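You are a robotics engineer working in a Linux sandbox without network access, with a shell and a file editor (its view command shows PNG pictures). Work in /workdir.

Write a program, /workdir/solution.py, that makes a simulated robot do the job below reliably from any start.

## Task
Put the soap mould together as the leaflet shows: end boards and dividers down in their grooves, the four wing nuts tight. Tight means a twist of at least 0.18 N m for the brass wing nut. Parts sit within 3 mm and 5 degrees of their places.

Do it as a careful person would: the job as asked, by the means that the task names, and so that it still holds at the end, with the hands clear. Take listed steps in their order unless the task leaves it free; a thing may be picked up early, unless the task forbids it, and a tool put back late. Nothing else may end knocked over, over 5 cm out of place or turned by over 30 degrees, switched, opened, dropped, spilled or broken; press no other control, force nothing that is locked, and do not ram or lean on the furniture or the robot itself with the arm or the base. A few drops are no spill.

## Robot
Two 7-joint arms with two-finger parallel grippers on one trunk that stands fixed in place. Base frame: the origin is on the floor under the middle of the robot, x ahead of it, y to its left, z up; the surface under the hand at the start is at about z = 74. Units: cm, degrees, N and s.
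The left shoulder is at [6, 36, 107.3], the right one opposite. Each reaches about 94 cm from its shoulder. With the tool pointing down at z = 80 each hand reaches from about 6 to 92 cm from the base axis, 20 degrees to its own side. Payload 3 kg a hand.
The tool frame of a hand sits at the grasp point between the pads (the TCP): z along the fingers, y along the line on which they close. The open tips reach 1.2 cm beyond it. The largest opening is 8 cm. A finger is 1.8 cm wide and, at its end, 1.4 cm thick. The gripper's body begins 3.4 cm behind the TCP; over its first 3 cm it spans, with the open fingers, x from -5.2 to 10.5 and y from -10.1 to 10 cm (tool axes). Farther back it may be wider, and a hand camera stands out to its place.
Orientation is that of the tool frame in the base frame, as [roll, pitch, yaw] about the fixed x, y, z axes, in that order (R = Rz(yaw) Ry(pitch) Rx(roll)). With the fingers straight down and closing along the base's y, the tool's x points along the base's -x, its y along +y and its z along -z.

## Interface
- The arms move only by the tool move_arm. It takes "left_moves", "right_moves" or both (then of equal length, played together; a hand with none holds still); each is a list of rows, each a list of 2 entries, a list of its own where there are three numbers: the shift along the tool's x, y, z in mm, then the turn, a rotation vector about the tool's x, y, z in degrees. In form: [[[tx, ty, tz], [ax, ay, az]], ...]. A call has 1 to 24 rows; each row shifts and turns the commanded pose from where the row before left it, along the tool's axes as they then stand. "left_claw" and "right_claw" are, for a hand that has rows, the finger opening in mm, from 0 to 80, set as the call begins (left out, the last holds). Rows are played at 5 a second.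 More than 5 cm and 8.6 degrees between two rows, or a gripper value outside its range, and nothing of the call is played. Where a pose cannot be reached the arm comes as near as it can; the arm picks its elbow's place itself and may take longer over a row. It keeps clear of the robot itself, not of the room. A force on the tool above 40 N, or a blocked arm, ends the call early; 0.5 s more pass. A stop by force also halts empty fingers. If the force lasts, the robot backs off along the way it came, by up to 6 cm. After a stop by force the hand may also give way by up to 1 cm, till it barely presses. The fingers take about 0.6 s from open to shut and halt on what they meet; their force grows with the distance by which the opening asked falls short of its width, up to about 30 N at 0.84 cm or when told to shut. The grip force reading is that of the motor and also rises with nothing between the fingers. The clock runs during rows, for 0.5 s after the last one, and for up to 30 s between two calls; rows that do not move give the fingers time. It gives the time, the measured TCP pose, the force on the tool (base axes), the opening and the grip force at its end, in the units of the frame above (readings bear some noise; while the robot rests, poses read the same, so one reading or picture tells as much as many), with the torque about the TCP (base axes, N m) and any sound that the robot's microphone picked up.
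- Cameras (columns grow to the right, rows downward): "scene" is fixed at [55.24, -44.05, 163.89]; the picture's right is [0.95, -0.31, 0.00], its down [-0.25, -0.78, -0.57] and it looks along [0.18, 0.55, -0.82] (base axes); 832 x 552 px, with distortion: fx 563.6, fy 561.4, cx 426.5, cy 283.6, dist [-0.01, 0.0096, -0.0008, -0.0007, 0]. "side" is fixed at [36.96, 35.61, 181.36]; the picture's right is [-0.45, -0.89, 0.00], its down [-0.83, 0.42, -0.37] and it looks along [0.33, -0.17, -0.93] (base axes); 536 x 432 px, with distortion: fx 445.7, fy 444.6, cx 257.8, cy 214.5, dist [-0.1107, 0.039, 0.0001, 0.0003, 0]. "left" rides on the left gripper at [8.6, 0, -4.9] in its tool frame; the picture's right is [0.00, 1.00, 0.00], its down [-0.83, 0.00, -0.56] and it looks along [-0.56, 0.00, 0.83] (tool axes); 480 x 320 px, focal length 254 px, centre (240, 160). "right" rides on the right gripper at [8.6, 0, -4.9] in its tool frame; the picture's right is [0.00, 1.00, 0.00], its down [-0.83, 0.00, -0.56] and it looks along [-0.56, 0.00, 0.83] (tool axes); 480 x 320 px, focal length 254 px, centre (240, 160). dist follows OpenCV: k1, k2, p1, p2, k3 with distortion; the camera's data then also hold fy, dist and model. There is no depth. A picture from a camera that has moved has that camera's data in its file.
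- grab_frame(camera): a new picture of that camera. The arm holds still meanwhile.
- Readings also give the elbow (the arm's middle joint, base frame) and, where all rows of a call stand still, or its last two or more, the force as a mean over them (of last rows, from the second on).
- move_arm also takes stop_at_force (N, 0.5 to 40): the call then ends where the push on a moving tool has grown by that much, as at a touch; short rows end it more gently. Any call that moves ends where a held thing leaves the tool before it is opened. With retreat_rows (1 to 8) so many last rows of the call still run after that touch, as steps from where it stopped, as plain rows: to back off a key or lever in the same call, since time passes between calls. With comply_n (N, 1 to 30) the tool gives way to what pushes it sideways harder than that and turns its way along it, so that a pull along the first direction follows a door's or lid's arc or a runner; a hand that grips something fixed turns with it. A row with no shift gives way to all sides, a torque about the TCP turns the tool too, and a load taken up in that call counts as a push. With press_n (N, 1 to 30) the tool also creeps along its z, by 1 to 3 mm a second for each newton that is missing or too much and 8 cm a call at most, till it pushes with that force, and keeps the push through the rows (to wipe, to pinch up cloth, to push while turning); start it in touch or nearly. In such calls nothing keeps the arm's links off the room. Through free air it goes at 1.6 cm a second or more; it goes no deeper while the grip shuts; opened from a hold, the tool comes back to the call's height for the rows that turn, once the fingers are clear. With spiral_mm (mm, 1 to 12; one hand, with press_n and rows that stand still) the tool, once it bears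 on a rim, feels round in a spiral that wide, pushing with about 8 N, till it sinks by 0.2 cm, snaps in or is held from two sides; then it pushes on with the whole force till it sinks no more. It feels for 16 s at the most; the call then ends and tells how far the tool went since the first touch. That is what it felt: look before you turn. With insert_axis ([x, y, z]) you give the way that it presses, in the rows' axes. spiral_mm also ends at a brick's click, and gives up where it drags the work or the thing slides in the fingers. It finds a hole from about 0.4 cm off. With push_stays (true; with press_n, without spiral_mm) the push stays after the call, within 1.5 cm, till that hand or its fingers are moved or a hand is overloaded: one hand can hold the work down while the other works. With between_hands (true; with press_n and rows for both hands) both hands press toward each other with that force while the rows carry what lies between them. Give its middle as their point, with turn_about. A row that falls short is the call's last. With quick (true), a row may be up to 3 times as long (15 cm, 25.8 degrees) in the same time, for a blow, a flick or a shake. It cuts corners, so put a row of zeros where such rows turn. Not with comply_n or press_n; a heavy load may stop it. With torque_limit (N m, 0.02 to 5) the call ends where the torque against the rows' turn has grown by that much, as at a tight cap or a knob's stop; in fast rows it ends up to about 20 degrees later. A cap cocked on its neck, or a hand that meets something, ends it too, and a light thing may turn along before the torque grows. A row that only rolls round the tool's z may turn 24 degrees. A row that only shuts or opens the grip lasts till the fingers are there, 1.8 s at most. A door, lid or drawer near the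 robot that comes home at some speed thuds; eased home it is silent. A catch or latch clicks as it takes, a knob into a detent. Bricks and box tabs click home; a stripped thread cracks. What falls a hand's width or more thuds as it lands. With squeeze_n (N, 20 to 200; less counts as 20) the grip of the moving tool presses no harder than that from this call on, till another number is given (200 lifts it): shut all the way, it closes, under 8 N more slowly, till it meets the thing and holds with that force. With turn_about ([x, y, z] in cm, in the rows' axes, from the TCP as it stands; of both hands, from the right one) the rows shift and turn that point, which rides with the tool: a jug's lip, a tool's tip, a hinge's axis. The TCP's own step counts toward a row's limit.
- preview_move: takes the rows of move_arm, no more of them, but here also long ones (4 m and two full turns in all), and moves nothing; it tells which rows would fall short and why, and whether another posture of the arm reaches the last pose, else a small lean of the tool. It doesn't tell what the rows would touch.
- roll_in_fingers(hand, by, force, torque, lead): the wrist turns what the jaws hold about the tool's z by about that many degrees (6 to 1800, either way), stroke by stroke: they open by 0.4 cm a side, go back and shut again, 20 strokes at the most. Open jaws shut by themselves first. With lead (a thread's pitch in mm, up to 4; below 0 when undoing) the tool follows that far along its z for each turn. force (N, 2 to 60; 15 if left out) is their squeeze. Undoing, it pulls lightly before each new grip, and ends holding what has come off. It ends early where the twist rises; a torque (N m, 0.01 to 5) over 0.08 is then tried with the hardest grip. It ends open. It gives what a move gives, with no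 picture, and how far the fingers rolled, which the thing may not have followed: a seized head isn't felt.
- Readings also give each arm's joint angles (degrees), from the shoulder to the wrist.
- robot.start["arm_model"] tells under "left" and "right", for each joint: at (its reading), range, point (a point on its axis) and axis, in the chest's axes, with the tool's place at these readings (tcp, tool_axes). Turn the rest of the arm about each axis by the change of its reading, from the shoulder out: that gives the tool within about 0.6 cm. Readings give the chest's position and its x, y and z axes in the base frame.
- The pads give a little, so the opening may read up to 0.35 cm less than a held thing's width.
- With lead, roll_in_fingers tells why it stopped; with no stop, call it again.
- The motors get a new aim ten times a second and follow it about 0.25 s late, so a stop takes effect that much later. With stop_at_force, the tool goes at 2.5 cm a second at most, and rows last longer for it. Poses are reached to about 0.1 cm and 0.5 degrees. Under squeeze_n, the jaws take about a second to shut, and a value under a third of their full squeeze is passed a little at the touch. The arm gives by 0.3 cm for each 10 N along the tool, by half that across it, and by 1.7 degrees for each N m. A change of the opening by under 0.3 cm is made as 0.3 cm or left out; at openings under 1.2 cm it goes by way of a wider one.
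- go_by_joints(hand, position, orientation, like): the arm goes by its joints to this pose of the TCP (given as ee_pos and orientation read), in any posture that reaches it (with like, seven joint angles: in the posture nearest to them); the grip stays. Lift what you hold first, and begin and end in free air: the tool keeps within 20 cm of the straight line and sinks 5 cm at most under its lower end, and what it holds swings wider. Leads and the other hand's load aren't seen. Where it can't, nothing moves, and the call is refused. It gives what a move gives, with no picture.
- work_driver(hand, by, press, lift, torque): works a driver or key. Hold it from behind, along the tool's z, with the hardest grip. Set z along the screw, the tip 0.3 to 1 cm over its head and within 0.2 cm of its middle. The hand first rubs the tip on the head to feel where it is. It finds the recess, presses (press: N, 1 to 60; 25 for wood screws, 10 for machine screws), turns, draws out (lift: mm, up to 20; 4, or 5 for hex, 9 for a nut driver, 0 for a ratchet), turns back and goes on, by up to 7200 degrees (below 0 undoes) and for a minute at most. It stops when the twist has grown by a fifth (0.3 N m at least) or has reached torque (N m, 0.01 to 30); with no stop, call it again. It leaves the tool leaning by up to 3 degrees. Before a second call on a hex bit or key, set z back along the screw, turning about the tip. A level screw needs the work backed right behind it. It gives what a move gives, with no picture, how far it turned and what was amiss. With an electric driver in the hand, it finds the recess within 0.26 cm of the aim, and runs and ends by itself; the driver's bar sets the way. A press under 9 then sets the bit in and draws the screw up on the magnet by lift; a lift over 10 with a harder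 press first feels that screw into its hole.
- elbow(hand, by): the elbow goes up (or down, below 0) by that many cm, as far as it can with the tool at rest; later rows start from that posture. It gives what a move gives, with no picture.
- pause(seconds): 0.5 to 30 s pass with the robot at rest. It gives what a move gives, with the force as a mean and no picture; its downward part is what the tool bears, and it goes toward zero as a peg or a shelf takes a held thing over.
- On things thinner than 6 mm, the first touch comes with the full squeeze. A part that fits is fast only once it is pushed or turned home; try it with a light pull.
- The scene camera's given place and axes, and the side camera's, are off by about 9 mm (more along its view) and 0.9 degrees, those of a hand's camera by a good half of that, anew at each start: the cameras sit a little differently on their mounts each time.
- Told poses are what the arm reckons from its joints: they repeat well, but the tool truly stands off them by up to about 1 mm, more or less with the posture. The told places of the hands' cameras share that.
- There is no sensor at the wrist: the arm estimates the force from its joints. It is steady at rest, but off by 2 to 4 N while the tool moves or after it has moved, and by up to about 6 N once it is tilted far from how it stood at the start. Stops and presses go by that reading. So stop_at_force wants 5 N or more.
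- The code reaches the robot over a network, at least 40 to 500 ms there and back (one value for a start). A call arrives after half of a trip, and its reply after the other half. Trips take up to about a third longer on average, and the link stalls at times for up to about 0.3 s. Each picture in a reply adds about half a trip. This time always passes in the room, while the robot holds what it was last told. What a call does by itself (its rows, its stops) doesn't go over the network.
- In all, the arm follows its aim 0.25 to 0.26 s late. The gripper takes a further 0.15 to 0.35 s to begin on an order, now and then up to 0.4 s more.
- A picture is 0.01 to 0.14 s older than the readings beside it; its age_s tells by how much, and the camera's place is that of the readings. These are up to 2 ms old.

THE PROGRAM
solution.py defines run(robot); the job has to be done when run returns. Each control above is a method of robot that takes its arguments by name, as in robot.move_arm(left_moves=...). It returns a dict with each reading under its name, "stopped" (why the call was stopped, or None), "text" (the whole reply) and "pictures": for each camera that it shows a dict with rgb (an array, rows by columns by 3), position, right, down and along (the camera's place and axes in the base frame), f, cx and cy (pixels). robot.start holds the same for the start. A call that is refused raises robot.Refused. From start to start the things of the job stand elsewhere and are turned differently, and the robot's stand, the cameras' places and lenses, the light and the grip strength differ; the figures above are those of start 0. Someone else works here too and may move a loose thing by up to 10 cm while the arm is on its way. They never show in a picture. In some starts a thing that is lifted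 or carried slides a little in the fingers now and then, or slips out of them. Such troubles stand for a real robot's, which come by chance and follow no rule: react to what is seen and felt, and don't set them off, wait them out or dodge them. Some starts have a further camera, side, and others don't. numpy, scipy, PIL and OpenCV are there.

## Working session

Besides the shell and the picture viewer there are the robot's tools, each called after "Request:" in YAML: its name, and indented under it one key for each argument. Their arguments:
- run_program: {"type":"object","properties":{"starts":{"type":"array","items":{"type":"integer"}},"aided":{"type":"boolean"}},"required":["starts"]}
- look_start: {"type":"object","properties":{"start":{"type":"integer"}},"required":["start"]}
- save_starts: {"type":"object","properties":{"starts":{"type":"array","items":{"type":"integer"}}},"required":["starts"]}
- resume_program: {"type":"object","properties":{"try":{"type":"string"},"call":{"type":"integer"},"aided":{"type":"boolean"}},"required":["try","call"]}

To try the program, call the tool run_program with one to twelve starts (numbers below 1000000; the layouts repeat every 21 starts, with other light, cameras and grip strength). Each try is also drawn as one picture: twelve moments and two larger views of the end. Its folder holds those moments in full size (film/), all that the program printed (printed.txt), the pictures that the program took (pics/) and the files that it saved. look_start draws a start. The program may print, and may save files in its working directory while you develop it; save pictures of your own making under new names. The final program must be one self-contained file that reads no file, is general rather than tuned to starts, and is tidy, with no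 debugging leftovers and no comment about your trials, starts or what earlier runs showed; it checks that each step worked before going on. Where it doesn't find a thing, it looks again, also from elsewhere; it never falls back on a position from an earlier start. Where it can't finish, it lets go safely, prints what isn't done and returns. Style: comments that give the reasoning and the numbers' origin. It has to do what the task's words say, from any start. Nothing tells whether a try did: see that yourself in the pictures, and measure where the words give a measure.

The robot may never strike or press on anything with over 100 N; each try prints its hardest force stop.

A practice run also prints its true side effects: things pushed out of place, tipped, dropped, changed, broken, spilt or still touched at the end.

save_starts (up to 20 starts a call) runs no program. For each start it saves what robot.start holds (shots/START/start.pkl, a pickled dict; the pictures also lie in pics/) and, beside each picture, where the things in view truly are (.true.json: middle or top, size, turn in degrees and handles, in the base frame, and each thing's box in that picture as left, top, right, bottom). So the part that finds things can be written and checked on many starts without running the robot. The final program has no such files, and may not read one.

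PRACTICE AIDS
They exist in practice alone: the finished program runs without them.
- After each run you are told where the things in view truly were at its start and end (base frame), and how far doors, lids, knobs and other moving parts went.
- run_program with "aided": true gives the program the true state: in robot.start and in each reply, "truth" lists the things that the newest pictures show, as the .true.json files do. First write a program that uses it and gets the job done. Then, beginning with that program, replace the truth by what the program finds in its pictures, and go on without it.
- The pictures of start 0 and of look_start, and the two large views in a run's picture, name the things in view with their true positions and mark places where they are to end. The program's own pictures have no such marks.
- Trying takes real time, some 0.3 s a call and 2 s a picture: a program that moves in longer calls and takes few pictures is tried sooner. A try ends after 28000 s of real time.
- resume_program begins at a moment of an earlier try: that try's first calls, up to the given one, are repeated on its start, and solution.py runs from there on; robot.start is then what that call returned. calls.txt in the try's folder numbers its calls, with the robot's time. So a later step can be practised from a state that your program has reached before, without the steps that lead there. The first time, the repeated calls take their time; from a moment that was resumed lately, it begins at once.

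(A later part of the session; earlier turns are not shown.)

```bash
cd /workdir && cat src/a_core.py src/b_arm.py
```

```text
"""Puts the soap mould together: sides, end boards, dividers, wing nuts.

Lengths are in cm and angles in degrees, in the robot's base frame.
"""
import itertools
from functools import cached_property

import cv2
import numpy as np
from scipy import ndimage, sparse
from scipy.optimize import least_squares
from scipy.sparse.csgraph import dijkstra
from scipy.spatial import ConvexHull
from scipy.spatial.transform import Rotation

# ---------------------------------------------------------------- the parts
# Sizes as measured in rectified close-ups. The mould's own x runs along it.
TABLE = 74.0
BASE_SIZE, BASE_FEET = (30.0, 13.2, 1.75), 0.25
STUD_X, STUD_Y, STUD_RADIUS, STUD_HEIGHT = 12.8, 4.7, 0.4, 7.7
SIDE_SIZE = (28.8, 2.4, 5.2)
HOLE_RADIUS = 0.45
GROOVE_X = (-10.3, -6.0, -2.0, 2.0, 6.0, 10.3)
GROOVE_WIDTH = (1.12, 0.52, 0.52, 0.52, 0.52, 1.12)
GROOVE_DEPTH = 0.5
BLOCK_SIZE = (24.0, 9.0, 2.4)
SLOT_X = (-10.0, -6.0, -2.0, 2.0, 6.0, 10.0)
SLOT_FLOOR = 0.8
END_SIZE = (1.0, 7.8, 5.2)
DIVIDER_SIZE = (0.4, 7.8, 5.2)
TAB_WIDTH, TAB_HEIGHT = 3.6, 1.8
FLOOR = TABLE + BASE_SIZE[2]
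RIM = FLOOR + SIDE_SIZE[2]
STUD_TOP = TABLE + STUD_HEIGHT
# The nut's frame: origin in its bearing face, x along the wings, z up the thread.
WING_TIP = np.array([0.0, 0.0, 1.45])
NUT_SPAN = 3.8
NUT_LYING_TILT = 114.0
PITCH = 0.125

UP = np.array([0.0, 0.0, 1.0])
STILL = [[0.0, 0.0, 0.0], [0.0, 0.0, 0.0]]


class Failed(Exception):
    """A step did not work; the message says which."""


# ---------------------------------------------------------------- geometry
def unit(v):
    return v / np.maximum(np.linalg.norm(v, axis=-1, keepdims=True), 1e-12)


def wrap(angle, period=360.0):
    return (angle + period / 2) % period - period / 2


def turn(vector):
    return Rotation.from_rotvec(vector, degrees=True).as_matrix()


def turn_vector(R):
    return Rotation.from_matrix(R).as_rotvec(degrees=True)


def heading(v):
    return np.degrees(np.arctan2(v[..., 1], v[..., 0]))


def down(yaw, tilt=0.0):
    """Fingers down. At yaw 0 the camera is on the robot's side and looks ahead;
    a tilt above 0 swings the fingers toward the camera and so raises it."""
    return turn([0, 0, yaw]) @ np.diag([-1.0, 1.0, -1.0]) @ turn([0, tilt, 0])


class Pose:
    def __init__(self, p=(0.0, 0.0, 0.0), R=np.eye(3)):
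        self.p, self.R = np.array(p, float), np.array(R, float)

    @staticmethod
    def flat(x, y, z, yaw):
        return Pose([x, y, z], turn([0, 0, yaw]))

    def __matmul__(self, other):
        return Pose(self.p + self.R @ other.p, self.R @ other.R)

    def __call__(self, points):
        return np.asarray(points, float) @ self.R.T + self.p

    def inverse(self):
        return Pose(-self.R.T @ self.p, self.R.T)

    def shifted(self, by):
        return Pose(self.p + by, self.R)

    def raised(self, by):
        return self.shifted(by * UP)

    def at_height(self, z):
        return self.raised(z - self.p[2])

    @property
    def yaw(self):
        return heading(self.R[:, 0])

    @property
    def lean(self):
        return np.degrees(np.arccos(np.clip(self.R[2, 2], -1, 1)))

    @property
    def tool_lean(self):
        """The rotation vector that swings fingers pointing straight down to where these point."""
        axis = np.cross(-UP, self.R[:, 2])
        return unit(axis) * np.degrees(np.arctan2(np.linalg.norm(axis), -self.R[2, 2]))

    @property
    def tool_yaw(self):
        """The yaw of `down` that is left once the lean is taken out."""
        x, y = self.R[:, 0], self.R[:, 1]
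        return np.degrees(np.arctan2(-x[1] - y[0], y[1] - x[0]))

    def gap(self, other):
        """Distance and angle to another pose."""
        return np.linalg.norm(self.p - other.p), np.linalg.norm(turn_vector(self.R.T @ other.R))


# The hand camera's nominal place in the tool frame; its columns are right, down, along.
MOUNT = Pose([8.6, 0.0, -4.9], [[0, -0.82688, -0.56238], [1, 0, 0], [0, -0.56238, 0.82688]])


# ---------------------------------------------------------------- kinematics
class Kinematics:
    """The arm as robot.start describes it, to judge poses before going there."""

    # Upper arm and forearm add up to 71.9 cm; near that the arm steers poorly.
    WRIST_REACH = 70.6
    # So far from the shoulder the fingers still point straight down, with 1 cm in hand.
    UPRIGHT_REACH = 78.3

    def __init__(self, model, chest):
        self.at = np.array(model['at'])
        self.low, self.high = np.array(model['range']).T + [[6], [-6]]
        # The wrist stays unflipped and clear of its singular, straight posture.
        self.low[4:6], self.high[4] = (-100, 12), 100
        self.points = chest(model['point'])
        self.axes = unit(np.array(model['axis']) @ chest.R.T)
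        self.tool = chest @ Pose(model['tcp'], np.array(model['tool_axes']).T)
        self.shoulder = self.points[0]
        # Which way the first and last joints turn the hand about the vertical; the arms are mirror images.
        self.swing, self.spin = np.sign(self.axes[[0, 6], 2])

    def wrist_angle(self, p, yaw):
        """The last joint's angle for fingers that point down with this yaw."""
        middle = (self.low[6] + self.high[6]) / 2
        return middle + wrap(self.spin * (yaw - heading(p[..., :2] - self.shoulder[:2])) - middle)

    def radius(self, p):
        return np.linalg.norm(p[..., :2] - self.shoulder[:2], axis=-1)

    def reaches_upright(self, p, yaw):
        angle = self.wrist_angle(p, yaw)
        return (self.radius(p) < self.UPRIGHT_REACH) & (angle > self.low[6]) & (angle < self.high[6])

    def forward(self, q):
        R, t = np.tile(np.eye(3), (len(q), 1, 1)), np.zeros((len(q), 3))
        points, axes = [], []
        for point, axis, angle in zip(self.points, self.axes, (q - self.at).T):
            points.append(R @ point + t)
            axes.append(R @ axis)
            R = R @ turn(angle[:, None] * axis)
            t = points[-1] - R @ point
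        return R @ self.tool.p + t, R @ self.tool.R, np.stack(points, 1), np.stack(axes, 1)

    def solve(self, poses):
        """Elbow-up joint angles for each pose, and whether they lie well within the ranges."""
        p, R = np.array([x.p for x in poses]), np.array([x.R for x in poses])
        q = np.tile([0.0, 40.0, 0.0, 95.0, 0.0, 45.0, 0.0], (len(p), 1))
        q[:, 0] = self.swing * heading(p - self.shoulder)
        q[:, 6] = upright = self.wrist_angle(p, np.array([x.tool_yaw for x in poses]))
        for _ in range(20):
            tcp, axes_now, points, axes = self.forward(q)
            error = np.c_[p - tcp, 30 * np.radians(turn_vector(R @ axes_now.transpose(0, 2, 1)))]
            size = np.linalg.norm(error, axis=1)
            J = np.concatenate([np.cross(axes, tcp[:, None] - points), 30 * axes], 2)
            J[:, 2] = 0
            step = error * np.minimum(1, 15 / np.maximum(size, 1e-9))[:, None]
            dq = J @ np.linalg.solve(J.transpose(0, 2, 1) @ J + 2 * np.eye(6), step[..., None])
            q = q + np.degrees(dq[..., 0])
        stretch = np.linalg.norm(points[:, 4] - self.shoulder, axis=1)
        inside = ((q > self.low) & (q < self.high)).all(1) & (upright > self.low[6]) & (upright < self.high[6])
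        return q, (size < 0.1) & inside & (stretch < self.WRIST_REACH)

    def reaches(self, poses):
        return self.solve(poses)[1]


# ---------------------------------------------------------------- one arm
# The tallest thing in the work area is a divider in the mould.
SKYLINE = FLOOR + DIVIDER_SIZE[2] + TAB_HEIGHT


def line(start, goal, step=4.5, swing=8.0, twist=None, level=True):
    """Poses along a straight line; `twist` is the whole turn about the vertical.

    With `level` the hand's lean turns with it, so that what it holds stays upright.
    Without, the lean keeps its bearing, which is what keeps far poses within reach.
    """
    twist = wrap(goal.tool_yaw - start.tool_yaw) if twist is None else twist
    carry = twist if level else 0.0
    lean, last_lean = start.tool_lean, turn([0, 0, -carry]) @ goal.tool_lean
    angle = np.hypot(twist, np.linalg.norm(last_lean - lean)) + 0.3 * min(abs(twist), np.linalg.norm(last_lean - lean))
    count = max(1, int(np.ceil(max(np.linalg.norm(goal.p - start.p) / step, angle / swing))))
    return [Pose(start.p + t * (goal.p - start.p),
                 turn(turn([0, 0, t * carry]) @ (lean + t * (last_lean - lean))) @ down(start.tool_yaw + t * twist))
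            for t in np.arange(1, count + 1) / count]


class Arm:
    """Moves one hand. Rows are relative, so the commanded pose is kept here as `aim`."""

    def __init__(self, robot, name):
        self.robot, self.name = robot, name
        start = robot.start
        chest = Pose(start['chest position'], np.array(start['chest axes']).T)
        self.kinematics = Kinematics(start['arm_model'][name], chest)
        self.camera = Camera()
        self.load = None
        self.bias = np.zeros(3)
        self.read(start)
        self.look()
        self.aim = self.pose

    def read(self, reply):
        name = self.name
        R = Rotation.from_euler('xyz', reply[name + '_orientation'], degrees=True).as_matrix()
        self.told = np.array(reply[name + '_ee_pos'])
        self.pose = Pose(self.told + self.bias, R)
        self.joints = np.array(reply[name + '_joint angles'])
        self.opening = reply[name + '_opening']
        self.force = np.array(reply[name + '_contact_force'])
        self.torque = np.array(reply[name + '_wrist_torque'])
        self.stopped = reply['stopped']

    def look(self):
        """A picture. Its camera data give the tool's pose more finely than the readings do."""
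        picture = self.robot.grab_frame(camera=self.name)['pictures'][self.name]
        view = View(picture, self.camera, self.opening)
        self.pose = view.tool
        self.bias += 0.3 * (view.tool.p - self.told - self.bias)
        return view

    def play(self, poses, claw=None, **options):
        """One row for each pose. Returns False if the robot ended the rows early."""
        if claw is not None:
            options[self.name + '_claw'] = 10.0 * claw
        for first in range(0, len(poses), 24):
            rows = []
            for pose in poses[first:first + 24]:
                step = self.aim.inverse() @ pose
                rows.append([np.round(10 * step.p, 4).tolist(), np.round(turn_vector(step.R), 4).tolist()])
                self.aim = pose
            self.read(self.robot.move_arm(**{self.name + '_moves': rows}, **options))
            if self.stopped:
                self.aim = self.pose
                return False
        return True

    def move(self, goal, step=4.5, swing=8.0, settle=0, **options):
        return self.play(line(self.aim, goal, step, swing) + [goal] * settle, **options)

    def twist_to(self, goal):
        """The turn about the vertical that gets there without passing the wrist's end stop."""
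        arm = self.kinematics
        ends = [arm.spin * arm.wrist_angle(x.p, x.tool_yaw) + heading(x.p - arm.shoulder) for x in (self.aim, goal)]
        return ends[1] - ends[0]

    def clear_height(self):
        """The TCP's height at which the fingers and their load pass 1 cm over everything."""
        if self.load is None:
            return SKYLINE + 3.0
        lowest = np.concatenate([self.aim(solid) for solid in self.load.solids()])[:, 2].min()
        return SKYLINE + max(2.5, self.aim.p[2] - lowest + 1.0)

    def travel(self, goal, height=None, claw=None, settle=1):
        """Up to a clear height, across, and straight down."""
        height = height or self.clear_height()
        start, end = (x.at_height(max(x.p[2], height)) for x in (self.aim, goal))
        poses = line(self.aim, start, 2.5) if start.p[2] > self.aim.p[2] + 0.01 else []
        poses += line(start, end, twist=self.twist_to(goal), level=self.load is not None and self.load.shape is not NUT)
        if end.p[2] > goal.p[2] + 0.01:
            poses += [end] + line(end, goal, 2.5)
        if not self.play(poses + [goal] * settle, claw) or (np.array(self.pose.gap(goal)) > [0.7, 2.5]).any():
            self.aim = self.pose
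            raise Failed(f'the {self.name} arm did not get to {np.round(goal.p, 1)}: {self.stopped}')

    def grip(self, opening, rows=4):
        self.play([self.aim] * rows, claw=opening)
        return self.opening

    def park(self):
        """Out of the other arm's way, beside the robot."""
        place = Pose([46.0, 42.0 * np.sign(self.kinematics.shoulder[1]), 103.0], down(0))
        if self.aim.gap(place)[0] > 0.5:
            self.travel(place, settle=0)
```

```bash
cd /workdir && cat src/c_view.py src/d_shapes.py
```

```text
# ---------------------------------------------------------------- pictures
MATERIALS = ('beech top', 'board top', 'brass', 'filled')


class Camera:
    """What differs from start to start in a hand camera: its seat and its colour cast."""

    def __init__(self):
        self.offset, self.seated = Pose(), False
        self.white = np.ones(3, np.float32)

    def calibrate(self, views):
        """Finds the seat at which the table's grain lines up between the views.

        Returns the number of patches that then agree to a pixel.
        """
        # Most of what the views show is the grey table.
        colour = np.median(np.concatenate([v.rgb[v.over_table()] for v in views]), 0)
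        self.white = (colour / colour.mean()).astype(np.float32)
        origins, axes = np.array([v.told.p for v in views]), np.array([v.told.R for v in views])
        x = np.zeros(6)
        # The seat is off by up to 1.5 cm, so two views differ by up to 3 cm at first.
        for reach, scales in ((3.0, (8.0, 3.0, 1.0)), (0.5, (1.0, 0.5)), (0.4, (0.5,))):
            index, rays = self.matches(views, reach)
            if len(index) < 30:
                return 0

            def misfit(x):
                origin = origins[index] + axes[index] @ x[:3]
                ray = np.einsum('nkij,nkj->nki', axes[index], rays @ turn(x[3:]).T)
                depth = (TABLE - origin[..., 2]) / ray[..., 2]
                hit = origin + depth[..., None] * ray
                return (hit[:, 0, :2] - hit[:, 1, :2]) * views[0].f / depth.mean(1, keepdims=True)

            for scale in np.repeat(scales, 3):
                weight = 1 / (1 + (misfit(x) ** 2).sum(1, keepdims=True) / scale ** 2)
                x = least_squares(lambda x: (weight * misfit(x)).ravel(), x, max_nfev=3).x
            self.offset = Pose(x[:3], turn(x[3:]))
        self.seated = True
        for view in views:
            del view.clear
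        return int((np.linalg.norm(misfit(x), axis=1) < 1.0).sum())

    @staticmethod
    def matches(views, reach, cell=0.125, patch=40):
        """Pairs of views and the two rays on which they see one patch of bare table."""
        grid = Grid(cell)
        grains = []
        for view in views:
            bare = cv2.erode(np.float32(is_grey(view.colours) & view.clear), np.ones((7, 7)))
            grey = np.log(view.colours.mean(2) + 0.06) * bare
            fine, coarse = (cv2.GaussianBlur(grey, (0, 0), s) / (cv2.GaussianBlur(bare, (0, 0), s) + 1e-4)
                            for s in (0.8, 5.0))
            grain = np.dstack([np.clip(fine - coarse, -0.05, 0.05) * bare, bare])
            grains.append(view.sample(grain, grid.points(TABLE)))
        pad = int(reach / cell)
        index, rays = [], []
        for row in range(pad, grid.shape[0] - patch - pad, patch):
            for column in range(pad, grid.shape[1] - patch - pad, patch):
                inner = np.s_[row:row + patch, column:column + patch]
                outer = np.s_[row - pad:row + patch + pad, column - pad:column + patch + pad]
                middle = grid.point(np.array([row, column]) + (patch - 1) / 2, TABLE)
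                seeing = [k for k, grain in enumerate(grains) if grain[inner][..., 1].mean() > 0.7]
                for i, j in itertools.combinations(seeing, 2):
                    score = cv2.matchTemplate(grains[j][outer][..., 0], grains[i][inner][..., 0],
                                              cv2.TM_CCOEFF_NORMED)
                    peak = np.array(np.unravel_index(score.argmax(), score.shape))
                    if score.max() < 0.2 or peak.min() == 0 or peak.max() == 2 * pad:
                        continue
                    r, c = peak
                    shift = peak - pad + [vertex(*score[r - 1:r + 2, c]), vertex(*score[r, c - 1:c + 2])]
                    places = middle, middle + np.append(cell * shift, 0)
                    index.append((i, j))
                    rays.append([views[k].rays(views[k].project(p)) for k, p in zip((i, j), places)])
        return np.array(index), np.array(rays)


def is_grey(colours):
    red, _, blue = np.moveaxis(cv2.GaussianBlur(colours, (0, 0), 1.5), -1, 0)
    return (np.abs(red - blue) < 0.06 * (red + blue)) & (red > 0.3 * np.median(red))


def ramp(values, zero, one):
    return np.clip((values - zero) / (one - zero), 0, 1)


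def vertex(before, at, after):
    """Where the parabola through three samples peaks, from the middle one."""
    return 0.5 * (after - before) / np.maximum(2 * at - before - after, 1e-9)


class Grid:
    """Cells over the table; rows run along x and columns along y."""

    LOW, HIGH = np.array([46.0, -62.0]), np.array([112.0, 88.0])

    def __init__(self, cell):
        self.cell = cell
        self.shape = tuple(((self.HIGH - self.LOW) / cell).astype(int))
        self.xy = self.LOW + cell * np.moveaxis(np.indices(self.shape, np.float32), 0, -1)

    def point(self, index, z):
        return np.append(self.LOW + self.cell * np.asarray(index), z)

    def cells(self, points):
        return np.clip(np.round((points[..., :2] - self.LOW) / self.cell), 0, np.array(self.shape) - 1).astype(np.int32)

    def points(self, z):
        return np.dstack([self.xy, np.full(self.shape, z)])


def finger_solids(opening):
    """Corner points, in the tool frame, of each finger's pad and of its link."""
    pad = [(0.0, 1.25), (1.4, 1.25), (0.0, -0.75), (1.55, -0.75)]
    link = [(0.8, -0.6), (1.6, -0.6), (1.9, -3.5), (3.6, -3.5)]
    return [np.array([[x, side * (opening / 2 + y), z] for x in (-0.95, 0.95) for y, z in outline])
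            for side in (1, -1) for outline in (pad, link)]


class View:
    def __init__(self, picture, camera, opening):
        self.rgb, self.camera, self.opening = picture['rgb'], camera, opening
        u, _, vt = np.linalg.svd(np.array([picture['right'], picture['down'], picture['along']]).T)
        self.told = Pose(picture['position'], u @ vt)
        self.tool = self.told @ MOUNT.inverse()
        self.f = picture['f']
        # OpenCV counts from the middle of the first pixel.
        self.centre = np.array([picture['cx'], picture['cy']]) - 0.5
        self.size = np.array(self.rgb.shape[1::-1])

    @property
    def pose(self):
        return self.told @ self.camera.offset

    def rays(self, pixels):
        return np.concatenate([(pixels - self.centre) / self.f, np.ones(pixels.shape[:-1] + (1,))], -1)

    def on_plane(self, rays, z):
        pose = self.pose
        rays = rays @ pose.R.T
        return pose.p + rays * ((z - pose.p[2]) / np.minimum(rays[..., 2:], -1e-3))

    def project(self, points):
        local = self.pose.inverse()(points)
        return self.centre + self.f * local[..., :2] / np.maximum(local[..., 2:], 0.5)

    def sample(self, image, points):
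        """The image's values at a 2D array of places; zero outside the picture."""
        return cv2.remap(image, self.project(points).astype(np.float32), None, cv2.INTER_LINEAR)

    @cached_property
    def colours(self):
        """White-balanced, with the bare table at 1 whatever the exposure."""
        colours = self.rgb / self.camera.white
        table = colours[is_grey(colours) & self.over_table()]
        # The exposure puts the table at 100 to 180; 130 stands in where little of it shows.
        return colours / np.float32(np.median(table) if len(table) > 3000 else 130)

    @cached_property
    def materials(self):
        """For each pixel, how surely it shows each of MATERIALS; and last, whether it is clear."""
        colours = cv2.GaussianBlur(self.colours, (0, 0), 0.7)
        red, green, blue = np.moveaxis(colours, -1, 0)
        # The limits lie between the ranges measured on the parts: yellow is 0 on the table,
        # 0.06 to 0.18 on walnut, 0.2 to 0.28 on beech and over 0.3 on brass.
        light, yellow, warm = colours.mean(2), (green - blue) / (red + 0.1), (red - green) / (red + 0.1)
        beech_top = ramp(light, 0.85, 1.05) * ramp(yellow, 0.1, 0.16) * ramp(yellow, 0.38, 0.32)
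        board_top = np.maximum(beech_top, ramp(light, 1.15, 1.5))
        brass = ramp(yellow, 0.17, 0.31)
        filled = np.maximum(ramp(warm, 0.05, 0.12), ramp(light, 1.25, 1.45))
        return np.dstack([beech_top, board_top, brass, filled, np.ones_like(red)]) * self.clear[..., None]

    def over_table(self):
        """The pixels that point at the middle of the table, in front of the leaflet."""
        pixels = np.stack(np.meshgrid(*map(np.arange, self.size)), -1)
        x, y, _ = np.moveaxis(self.on_plane(self.rays(pixels), TABLE), -1, 0)
        return self.clear & (x > 62) & (x < 93) & (y > -48) & (y < 62)

    @cached_property
    def clear(self):
        """The pixels that the fingers leave free."""
        mask = np.ones(self.rgb.shape[:2], np.uint8)
        for corners in finger_solids(self.opening):
            outline = cv2.convexHull(np.round(self.project(self.tool(corners))).astype(np.int32))
            cv2.fillConvexPoly(mask, outline, 0)
        # Until the camera's seat is known, the fingers may stand 30 pixels off.
        return cv2.erode(mask, np.ones((5, 5) if self.camera.seated else (61, 61))) > 0


# ---------------------------------------------------------------- models of the parts
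# A look is [red, green, blue, is brass], of a top face and of a flank: medians over
# white-balanced pictures, with the table at 1. Steel mirrors too much to have one.
TABLE_LOOK = np.array([1.0, 1.0, 1.0, 0.0])
BEECH = ([1.65, 1.26, 0.86, 0], [0.83, 0.59, 0.36, 0])
WALNUT = ([0.65, 0.44, 0.34, 0], [0.28, 0.18, 0.13, 0])
WHITE = ([1.95, 1.84, 1.77, 0], [0.81, 0.75, 0.71, 0])
HOLE = ([0.26, 0.15, 0.05, 0],) * 2
BRASS = ([0.94, 0.63, 0.19, 1],) * 2
STEEL = ([np.nan] * 4,) * 2


def rectangle(x0, x1, y0, y1):
    return np.array([[x0, y0], [x1, y0], [x1, y1], [x0, y1]])


def circle(x, y, radius, corners=12):
    angle = np.arange(corners) * 2 * np.pi / corners
    return np.c_[x + radius * np.cos(angle), y + radius * np.sin(angle)]


def prism(outline, low, high, axis=2, upper=None):
    """The two rings of corners of an outline that is drawn out along an axis."""
    upper = outline if upper is None else upper
    return np.array([np.insert(np.array(ring, float), axis, level, 1) for ring, level in ((outline, low), (upper, high))])


def box(size):
    return prism(rectangle(-size[0] / 2, size[0] / 2, -size[1] / 2, size[1] / 2), 0, size[2])


class Shape:
    """Convex solids with their looks, and points along the edges that a picture may show."""

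    def __init__(self, name, solids, outlines, spacing=0.3):
        self.name = name
        self.corners = [rings.reshape(-1, 3) for rings, _ in solids]
        self.planes = [np.unique(ConvexHull(c).equations.round(6), axis=0) for c in self.corners]
        self.looks = [np.array(look, float) for _, look in solids]
        every = np.concatenate(self.corners)
        self.low, self.high = every.min(0), every.max(0)
        points, tangents = [], []
        for lower, upper in outlines:
            starts = np.concatenate([lower, upper, lower])
            ends = np.concatenate([np.roll(lower, 1, 0), np.roll(upper, 1, 0), upper])
            for a, b in zip(starts, ends):
                length = np.linalg.norm(b - a)
                # Long edges get fewer points a cm, so that the short ones count too.
                count = int(np.ceil(np.sqrt(length * 0.5) / spacing)) if length > 0.1 else 0
                points += [a + (b - a) * (k + 1) / (count + 1) for k in range(count)]
                tangents += [(b - a) / length] * count
        self.points, self.tangents = np.array(points), np.array(tangents)


def base_shape():
    studs = [(prism(circle(x, y, STUD_RADIUS, 8), 0, STUD_HEIGHT), STEEL)
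             for x in (-STUD_X, STUD_X) for y in (-STUD_Y, STUD_Y)]
    slab = box(BASE_SIZE)
    slab[0, :, 2] = BASE_FEET
    return Shape('base', [(slab, WALNUT)] + studs, [slab], 0.15)


def side_shape():
    """Grooves on its +y face."""
    length, width, height = SIDE_SIZE
    face, back = width / 2, width / 2 - GROOVE_DEPTH
    walls = [x + s * w / 2 for x, w in zip(GROOVE_X, GROOVE_WIDTH) for s in (-1, 1)]
    lands = np.reshape([-length / 2] + walls + [length / 2], (-1, 2))
    outline = [(length / 2, -face), (-length / 2, -face)]
    for x0, x1 in lands:
        outline += [(x0, back), (x0, face), (x1, face), (x1, back)]
    del outline[2], outline[-1]
    solids = [rectangle(-length / 2, length / 2, -face, back)] + [rectangle(*x, back - 0.01, face) for x in lands]
    holes = [prism(circle(x, 0, HOLE_RADIUS), height - 0.01, height + 0.002) for x in (-STUD_X, STUD_X)]
    return Shape('side', [(prism(s, 0, height), BEECH) for s in solids] + [(hole, HOLE) for hole in holes],
                 [prism(outline, 0, height)] + holes)


def divider_shape():
    thickness, width, height = DIVIDER_SIZE
    half, tab, top = width / 2, TAB_WIDTH / 2, height + TAB_HEIGHT
    outline = [(-half, 0), (half, 0), (half, height), (tab, height), (tab, top), (-tab, top), (-tab, height), (-half, height)]
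    slabs = [prism(o, -thickness / 2, thickness / 2, 0)
             for o in (rectangle(-half, half, 0, height), rectangle(-tab, tab, height - 0.01, top), outline)]
    return Shape('divider', [(slab, WHITE) for slab in slabs[:2]], slabs[2:], 0.15)


def nut_shape():
    wing = np.array([(0.7, 0.25), (1.4, 0.65), (1.9, 1.4), (1.75, 1.9), (1.4, 2.05), (1.0, 1.9), (0.62, 1.0)])
    solids = [prism(circle(0, 0, 0.8, 16), 0, 1.0, upper=circle(0, 0, 0.63, 16))]
    solids += [prism(wing * [side, 1], -0.17, 0.17, 1) for side in (1, -1)]
    return Shape('wing nut', [(solid, BRASS) for solid in solids], solids, 0.2)


BASE, SIDE, DIVIDER, NUT = base_shape(), side_shape(), divider_shape(), nut_shape()
END = Shape('end board', [(box(END_SIZE), BEECH)], [box(END_SIZE)], 0.15)
BLOCK = Shape('slotted block', [(box(BLOCK_SIZE), WALNUT)], [box(BLOCK_SIZE)], 0.15)
BOARDS = (END, DIVIDER, DIVIDER, DIVIDER, DIVIDER, END)


def lying_nut(x, y, yaw):
    """A nut on its side, resting on its collar and both wings; x, y is under its middle."""
    R = turn([0, 0, yaw]) @ turn([NUT_LYING_TILT, 0, 0])
    return Pose(np.array([x, y, TABLE + 0.6]) - R @ [0, 0, 1.05], R)


class Thing:
    """A part and where it is: in the base frame, or in the tool frame of the hand that holds it."""

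    def __init__(self, shape, pose):
        self.shape, self.pose = shape, pose
        self.holder = None  # the name of the hand that holds it
        self.seat = None  # the number of its place in the mould, once it is there

    def seen_from(self, view):
        return view.tool @ self.pose if self.holder else self.pose

    def solids(self):
        return [self.pose(corners) for corners in self.shape.corners]

    @property
    def middle(self):
        return self.pose((self.shape.low + self.shape.high) / 2)


def cast(origin, rays, placed):
    """How far each ray gets among the (shape, pose) pairs, and the look of what it meets."""
    depth = np.where(rays[:, 2] < -1e-3, (TABLE - origin[2]) / np.minimum(rays[:, 2], -1e-3), 1e3)
    look = np.tile(TABLE_LOOK, (len(rays), 1))
    for shape, pose in placed:
        start, local = pose.inverse()(origin), rays @ pose.R + 1e-9
        slabs = (np.array([shape.low, shape.high])[:, None] - start) / local
        near = np.flatnonzero(slabs.min(0).max(1) < slabs.max(0).min(1))
        for planes, looks in zip(shape.planes, shape.looks) if len(near) else ():
            slope = local[near] @ planes[:, :3].T
            at = -(planes[:, :3] @ start + planes[:, 3]) / slope
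            entries = np.where(slope < 0, at, -np.inf)
            entry = entries.max(1)
            hit = (entry > 0) & (entry < np.where(slope > 0, at, np.inf).min(1)) & (entry < depth[near])
            flank = planes[entries[hit].argmax(1), :3] @ pose.R[2] < 0.7
            depth[near[hit]], look[near[hit]] = entry[hit], looks[flank.astype(int)]
    return depth, look
```

```bash
cd /workdir && cat src/e_find.py src/f_bench.py
```

```text
# ---------------------------------------------------------------- finding the parts
def evidence(views, material, z, grid, hidden_by=()):
    """From -1 to 1 for each cell: do the views show that material there, at height z?"""
    points, channel = grid.points(z), MATERIALS.index(material)
    total = 0
    for view in views:
        image = np.ascontiguousarray(view.materials[..., [channel, -1]])
        for thing in hidden_by:
            for corners in thing.solids():
                cv2.fillConvexPoly(image, cv2.convexHull(np.round(view.project(corners)).astype(np.int32)), (0, 0))
        total = total + view.sample(image, points)
    return np.float32((2 * total[..., 0] - total[..., 1]) / (total[..., 1] + 0.1))


def candidates(solids, place, seen, grid, band, yaws, count):
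    """The best places on a map for the outline of some solids, as (score, pose); scores go up to 1.

    The material should fill the outline and be missing from a band around it.
    """
    corners = np.concatenate(solids)
    radius = int((np.linalg.norm(place(0, 0, 0)(corners)[:, :2], axis=1).max() + band) / grid.cell) + 2
    best, best_yaw = np.full(grid.shape, -np.inf), np.zeros(grid.shape)
    for yaw in yaws:
        fine = np.zeros((4 * (2 * radius + 1),) * 2, np.uint8)
        for solid in solids:
            cells = 4 * (place(0, 0, yaw)(solid)[:, 1::-1] / grid.cell + radius + 0.5) - 0.5
            cv2.fillConvexPoly(fine, cv2.convexHull(np.round(cells).astype(np.int32)), 1)
        away = cv2.distanceTransform(1 - fine, cv2.DIST_L2, 3) * grid.cell / 4
        around = np.float32((away > 0.25 * band) & (away < band))
        kernel = cv2.resize(np.float32(0.6 * fine / fine.sum() - 0.4 * around / around.sum()),
                            (2 * radius + 1,) * 2, interpolation=cv2.INTER_AREA) * 16
        score = cv2.filter2D(seen, -1, kernel, borderType=cv2.BORDER_CONSTANT)
        best_yaw[score > best] = yaw
        best = np.maximum(best, score)
    found = []
    for _ in range(count):
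        index = np.unravel_index(best.argmax(), grid.shape)
        pose = place(*grid.xy[index], best_yaw[index])
        found.append((best[index], pose))
        # The next place has to lie clear of this one.
        local = pose.inverse()(grid.points(pose(corners)[:, 2].mean()))
        best[np.linalg.norm(local - np.clip(local, corners.min(0), corners.max(0)), axis=-1) < band] = -np.inf
    return found


def edge_offsets(view, thing, scene, reach):
    """Where the picture shows the model's edges, within `reach` cm of where they are expected.

    Returns the edge points that should show, their offsets in pixels (nan if none
    was found) and how each offset grows as its point shifts in the base frame.
    """
    camera, pose = view.pose, thing.seen_from(view)
    points = pose(thing.shape.points)
    pixels, depth = view.project(points), camera.inverse()(points)[:, 2]
    along = view.project(points + 0.01 * thing.shape.tangents @ pose.R.T) - pixels
    column, row = np.clip(np.round(pixels).astype(int), 0, view.size - 1).T
    index = np.flatnonzero((depth > 3) & (pixels > 3).all(1) & (pixels < view.size - 4).all(1)
                           & view.clear[row, column] & (np.linalg.norm(along, axis=1) * depth > 0.002 * view.f))
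    pixels, depth, along = pixels[index], depth[index], unit(along[index])
    across = along[:, ::-1] * [-1, 1]

    # An edge counts if nothing hides it and the models promise a clean step in colour across it.
    beside = view.rays(pixels + np.array([-1.5, -0.2, 0.2, 1.5])[:, None, None] * across) @ camera.R.T
    met, looks = cast(camera.p, beside.reshape(-1, 3), [(t.shape, t.seen_from(view)) for t in scene])
    met, looks = met.reshape(4, -1)[1:3] - depth, looks.reshape(4, -1, 4)
    step, wide = looks[2] - looks[1], looks[3] - looks[0]
    size, cue = np.linalg.norm(step[:, :3], axis=1), unit(step[:, :3])
    # Brass is dull or dazzling by turns; its cue is the yellow beyond that of the background.
    brass = np.abs(step[:, 3]) > 0.5
    red, green, blue, _ = np.where(step[:, 3:] > 0, looks[1], looks[2]).T
    cue[brass] = (step[:, 3:] * np.c_[(blue - green) / red, np.ones_like(red), -np.ones_like(red)])[brass]
    size[brass] = 0.25
    useful = ((met.max(0) > -0.15) & (met.min(0) > -0.6) & (met.min(0) < 0.6) & (brass | (size > 0.6))
              & (np.linalg.norm(step - wide, axis=1) < 0.5 * size))
    index, pixels, depth, along, across, size, cue = (
        a[useful] for a in (index, pixels, depth, along, across, size, cue))
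    if not len(index):
        return index, np.zeros(0), np.zeros((0, 3))

    span = np.clip(reach * view.f / depth, 2.5, 30)
    shifts = np.arange(-int(2 * span.max()) - 6, int(2 * span.max()) + 7) / 2
    line = pixels[:, None] + shifts[:, None] * across[:, None]
    profile = sum(cv2.remap(view.colours, np.float32(line + k * along[:, None]), None, cv2.INTER_CUBIC,
                            borderMode=cv2.BORDER_REPLICATE) for k in (-1, 0, 1)) / 3
    slope = 2 * ndimage.gaussian_filter1d(np.einsum('nkc,nc->nk', profile, cue), 1.8, axis=1, order=1)
    # Blur spreads a step over 3 to 5 pixels; a slope of a third of that still counts.
    is_peak = (slope == ndimage.maximum_filter1d(slope, 3, axis=1)) & (slope > 0.08 * size[:, None])
    merit = is_peak * slope * np.clip(1 - (shifts / span[:, None]) ** 2, 0, 1)
    rows, peak = np.arange(len(index)), np.clip(merit.argmax(1), 1, len(shifts) - 2)
    offsets = shifts[peak] + vertex(*(slope[rows, peak + k] for k in (-1, 0, 1))) / 2
    offsets[merit.max(1) <= 0] = np.nan
    sight = view.rays(pixels)[:, :2]
    growth = np.c_[across, -(across * sight).sum(1)] * (view.f / depth)[:, None]
    return index, offsets, growth @ camera.R.T


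# How far a thing may be off in x, y, z and about these axes, in the frame that its pose is given in.
STANDING = (1.0, 1.0, 0.05, 0.0, 0.0, 6.0)
SEARCHING, TRACKING = (1.5, 0.8, 0.4, 0.2), (0.5, 0.25, 0.15)


def fit(things, views, scene, freedom=STANDING, reaches=TRACKING):
    """Moves the things, as one, till their edges meet those in the views.

    Returns the share of the expected edge points that are then met.
    """
    first = things[0]
    scene = [t for t in scene if t not in things] + things
    scale = np.r_[freedom[:3], np.radians(freedom[3:])]
    moved, share = np.zeros(6), 0.0
    for reach in reaches:
        # A held thing pivots between the pads.
        pivot = np.zeros(3) if first.holder else first.middle
        rows, offsets = [], []
        for view, thing in itertools.product(views, things):
            index, offset, growth = edge_offsets(view, thing, scene, reach)
            growth = growth @ view.tool.R if first.holder else growth
            rows.append(np.c_[growth, np.cross(thing.pose(thing.shape.points[index]) - pivot, growth)])
            offsets.append(offset)
        rows, offsets = np.concatenate(rows), np.concatenate(offsets)
        found = np.isfinite(offsets)
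        if found.sum() < 8:
            return 0.0
        J, offsets, step = rows[found] * scale, offsets[found], np.zeros(6)
        for tolerance in np.geomspace(max(1.0, np.median(np.abs(offsets)) * 2), 0.7, 6):
            weight = 1 / (1 + ((offsets - J @ step) / tolerance) ** 2)
            step = np.linalg.solve(J.T @ (weight[:, None] * J) + np.eye(6), J.T @ (weight * offsets) - moved)
        moved += step
        R = turn(np.degrees((step * scale)[3:]))
        for thing in things:
            thing.pose = Pose(pivot + (step * scale)[:3] - R @ pivot, R) @ thing.pose
        # An edge is met within a pixel and a half, or within a mm where that is more.
        slack = np.maximum(1.5, 0.1 * np.linalg.norm(rows[found, :3], axis=1))
        share = (np.abs(offsets - J @ step) < slack).sum() / max(len(found), 20)
    return share


# ---------------------------------------------------------------- what stands where
# The share of met edges is 0.8 or more for a part that is there, and mostly under 0.5 for a wrong guess.
FOUND = 0.62
HALF_TURN = Pose.flat(0, 0, 0, 180)


def standing(x, y, yaw):
    return Pose.flat(x, y, TABLE, yaw)


class Bench:
    """The table and the things on it."""

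    def __init__(self):
        self.coarse, self.fine = Grid(0.5), Grid(0.2)
        self.base = self.block = None
        self.sides, self.boards, self.nuts = [], [], []
        self.front = self.right = self.left = self.backdrop = None

    @property
    def things(self):
        return [t for t in [self.base, self.block] + self.sides + self.boards + self.nuts if t]

    def scene(self, holder=None):
        return [t for t in self.things if t.holder in (None, holder)]

    def mould(self):
        """The base and what has been put on it."""
        return [self.base] + [t for t in self.things if t.seat is not None]

    def on_table(self, xy, margin=0.0):
        x, y = xy[..., 0], xy[..., 1]
        return (x > self.front + margin) & (y > self.right + margin) & (y < self.left - margin)

    def find_table(self, views):
        """Its edges, where the grey top gives way to the orange floor, and the things along its back."""
        grid = self.fine
        filled = evidence(views, 'filled', TABLE, grid)
        xs, ys = grid.xy[:, 0, 0], grid.xy[0, :, 1]
        bare_rows = np.median(filled[:, np.abs(ys - 5) < 45], axis=1) < -0.5
        self.front = xs[bare_rows.argmax()]
        strip = filled[(xs > self.front + 3) & (xs < self.front + 18)]
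        bare_columns = ndimage.binary_opening(np.percentile(strip, 30, axis=0) < -0.8, np.ones(10))
        self.right, self.left = ys[bare_columns][[0, -1]]
        # The leaflet leans back by 30 degrees from its white lower edge; the job's parts end at about x = 90.
        white = ndimage.binary_opening(evidence(views, 'board top', TABLE, grid) > 0, np.ones((3, 30)))
        behind = np.maximum.accumulate(white & (grid.xy[..., 0] > 88), axis=0)
        behind = ndimage.binary_dilation(behind, np.ones((5, 15))) | (grid.xy[..., 0] > 106)
        self.backdrop = TABLE + np.minimum(behind * 1.5 + behind.cumsum(0) * grid.cell / np.tan(np.radians(30)), 28)

    def search(self, views, material, z, grid, hidden_by=()):
        seen = evidence(views, material, z, grid, hidden_by)
        # A side may stand out over the edge by a little.
        return np.where(self.on_table(grid.xy, -3.0 if z > TABLE + 3 else 0.0), seen, np.float32(0))

    def best_of(self, shape, poses, views, others):
        """The guess that fits the views best, if any does."""
        things = [Thing(shape, pose) for pose in poses]
        shares = [fit([thing], views, others, reaches=SEARCHING) for thing in things]
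        return things[np.argmax(shares)] if max(shares) > FOUND else None

    def find_base(self, views):
        seen = self.search(views, 'filled', TABLE + 1, self.coarse)
        for _, pose in candidates(BASE.corners, standing, seen, self.coarse, 1.5, np.arange(0, 180, 2), 3):
            base = self.best_of(BASE, [pose], views, [])
            if base:
                return base

    def find_block(self, views, slots):
        """The block and the boards in these of its slots, whose light tops give it away."""
        def boards(pose):
            return [Thing(BOARDS[k], pose @ Pose([SLOT_X[k], 0, SLOT_FLOOR])) for k in slots]
        seen = self.search(views, 'board top', TABLE + SLOT_FLOOR + END_SIZE[2], self.fine)
        solids = [board.solids()[0] for board in boards(Pose())]
        for _, pose in candidates(solids, standing, seen, self.fine, 1.5, np.arange(0, 360, 3), 3):
            block = Thing(BLOCK, pose)
            for reaches in (SEARCHING[1:], SEARCHING[2:]):
                share = fit([block], views, boards(block.pose), reaches=reaches)
            found = boards(block.pose)
            if share > FOUND and all(fit([b], views, found + [block], reaches=SEARCHING[2:]) > FOUND for b in found):
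                return block, found
        return None, []

    def find_sides(self, views, count):
        seen = self.search(views, 'beech top', TABLE + SIDE_SIZE[2], self.coarse)
        found = []
        for score, pose in candidates(SIDE.corners, standing, seen, self.coarse, 1.5, np.arange(0, 180, 1.5), 4):
            if len(found) < count and score > 0.3:
                found += filter(None, [self.best_of(SIDE, [pose, pose @ HALF_TURN], views, self.scene() + found)])
        return found

    def find_nuts(self, views, count):
        seen = self.search(views, 'brass', TABLE + 0.5, self.fine, self.scene())
        found = []
        for score, pose in candidates(NUT.corners, lying_nut, seen, self.fine, 1.0, np.arange(0, 360, 12), 8):
            if len(found) < count and score > 0.3:
                found += filter(None, [self.best_of(NUT, [pose], views, self.scene() + found)])
        return found
```

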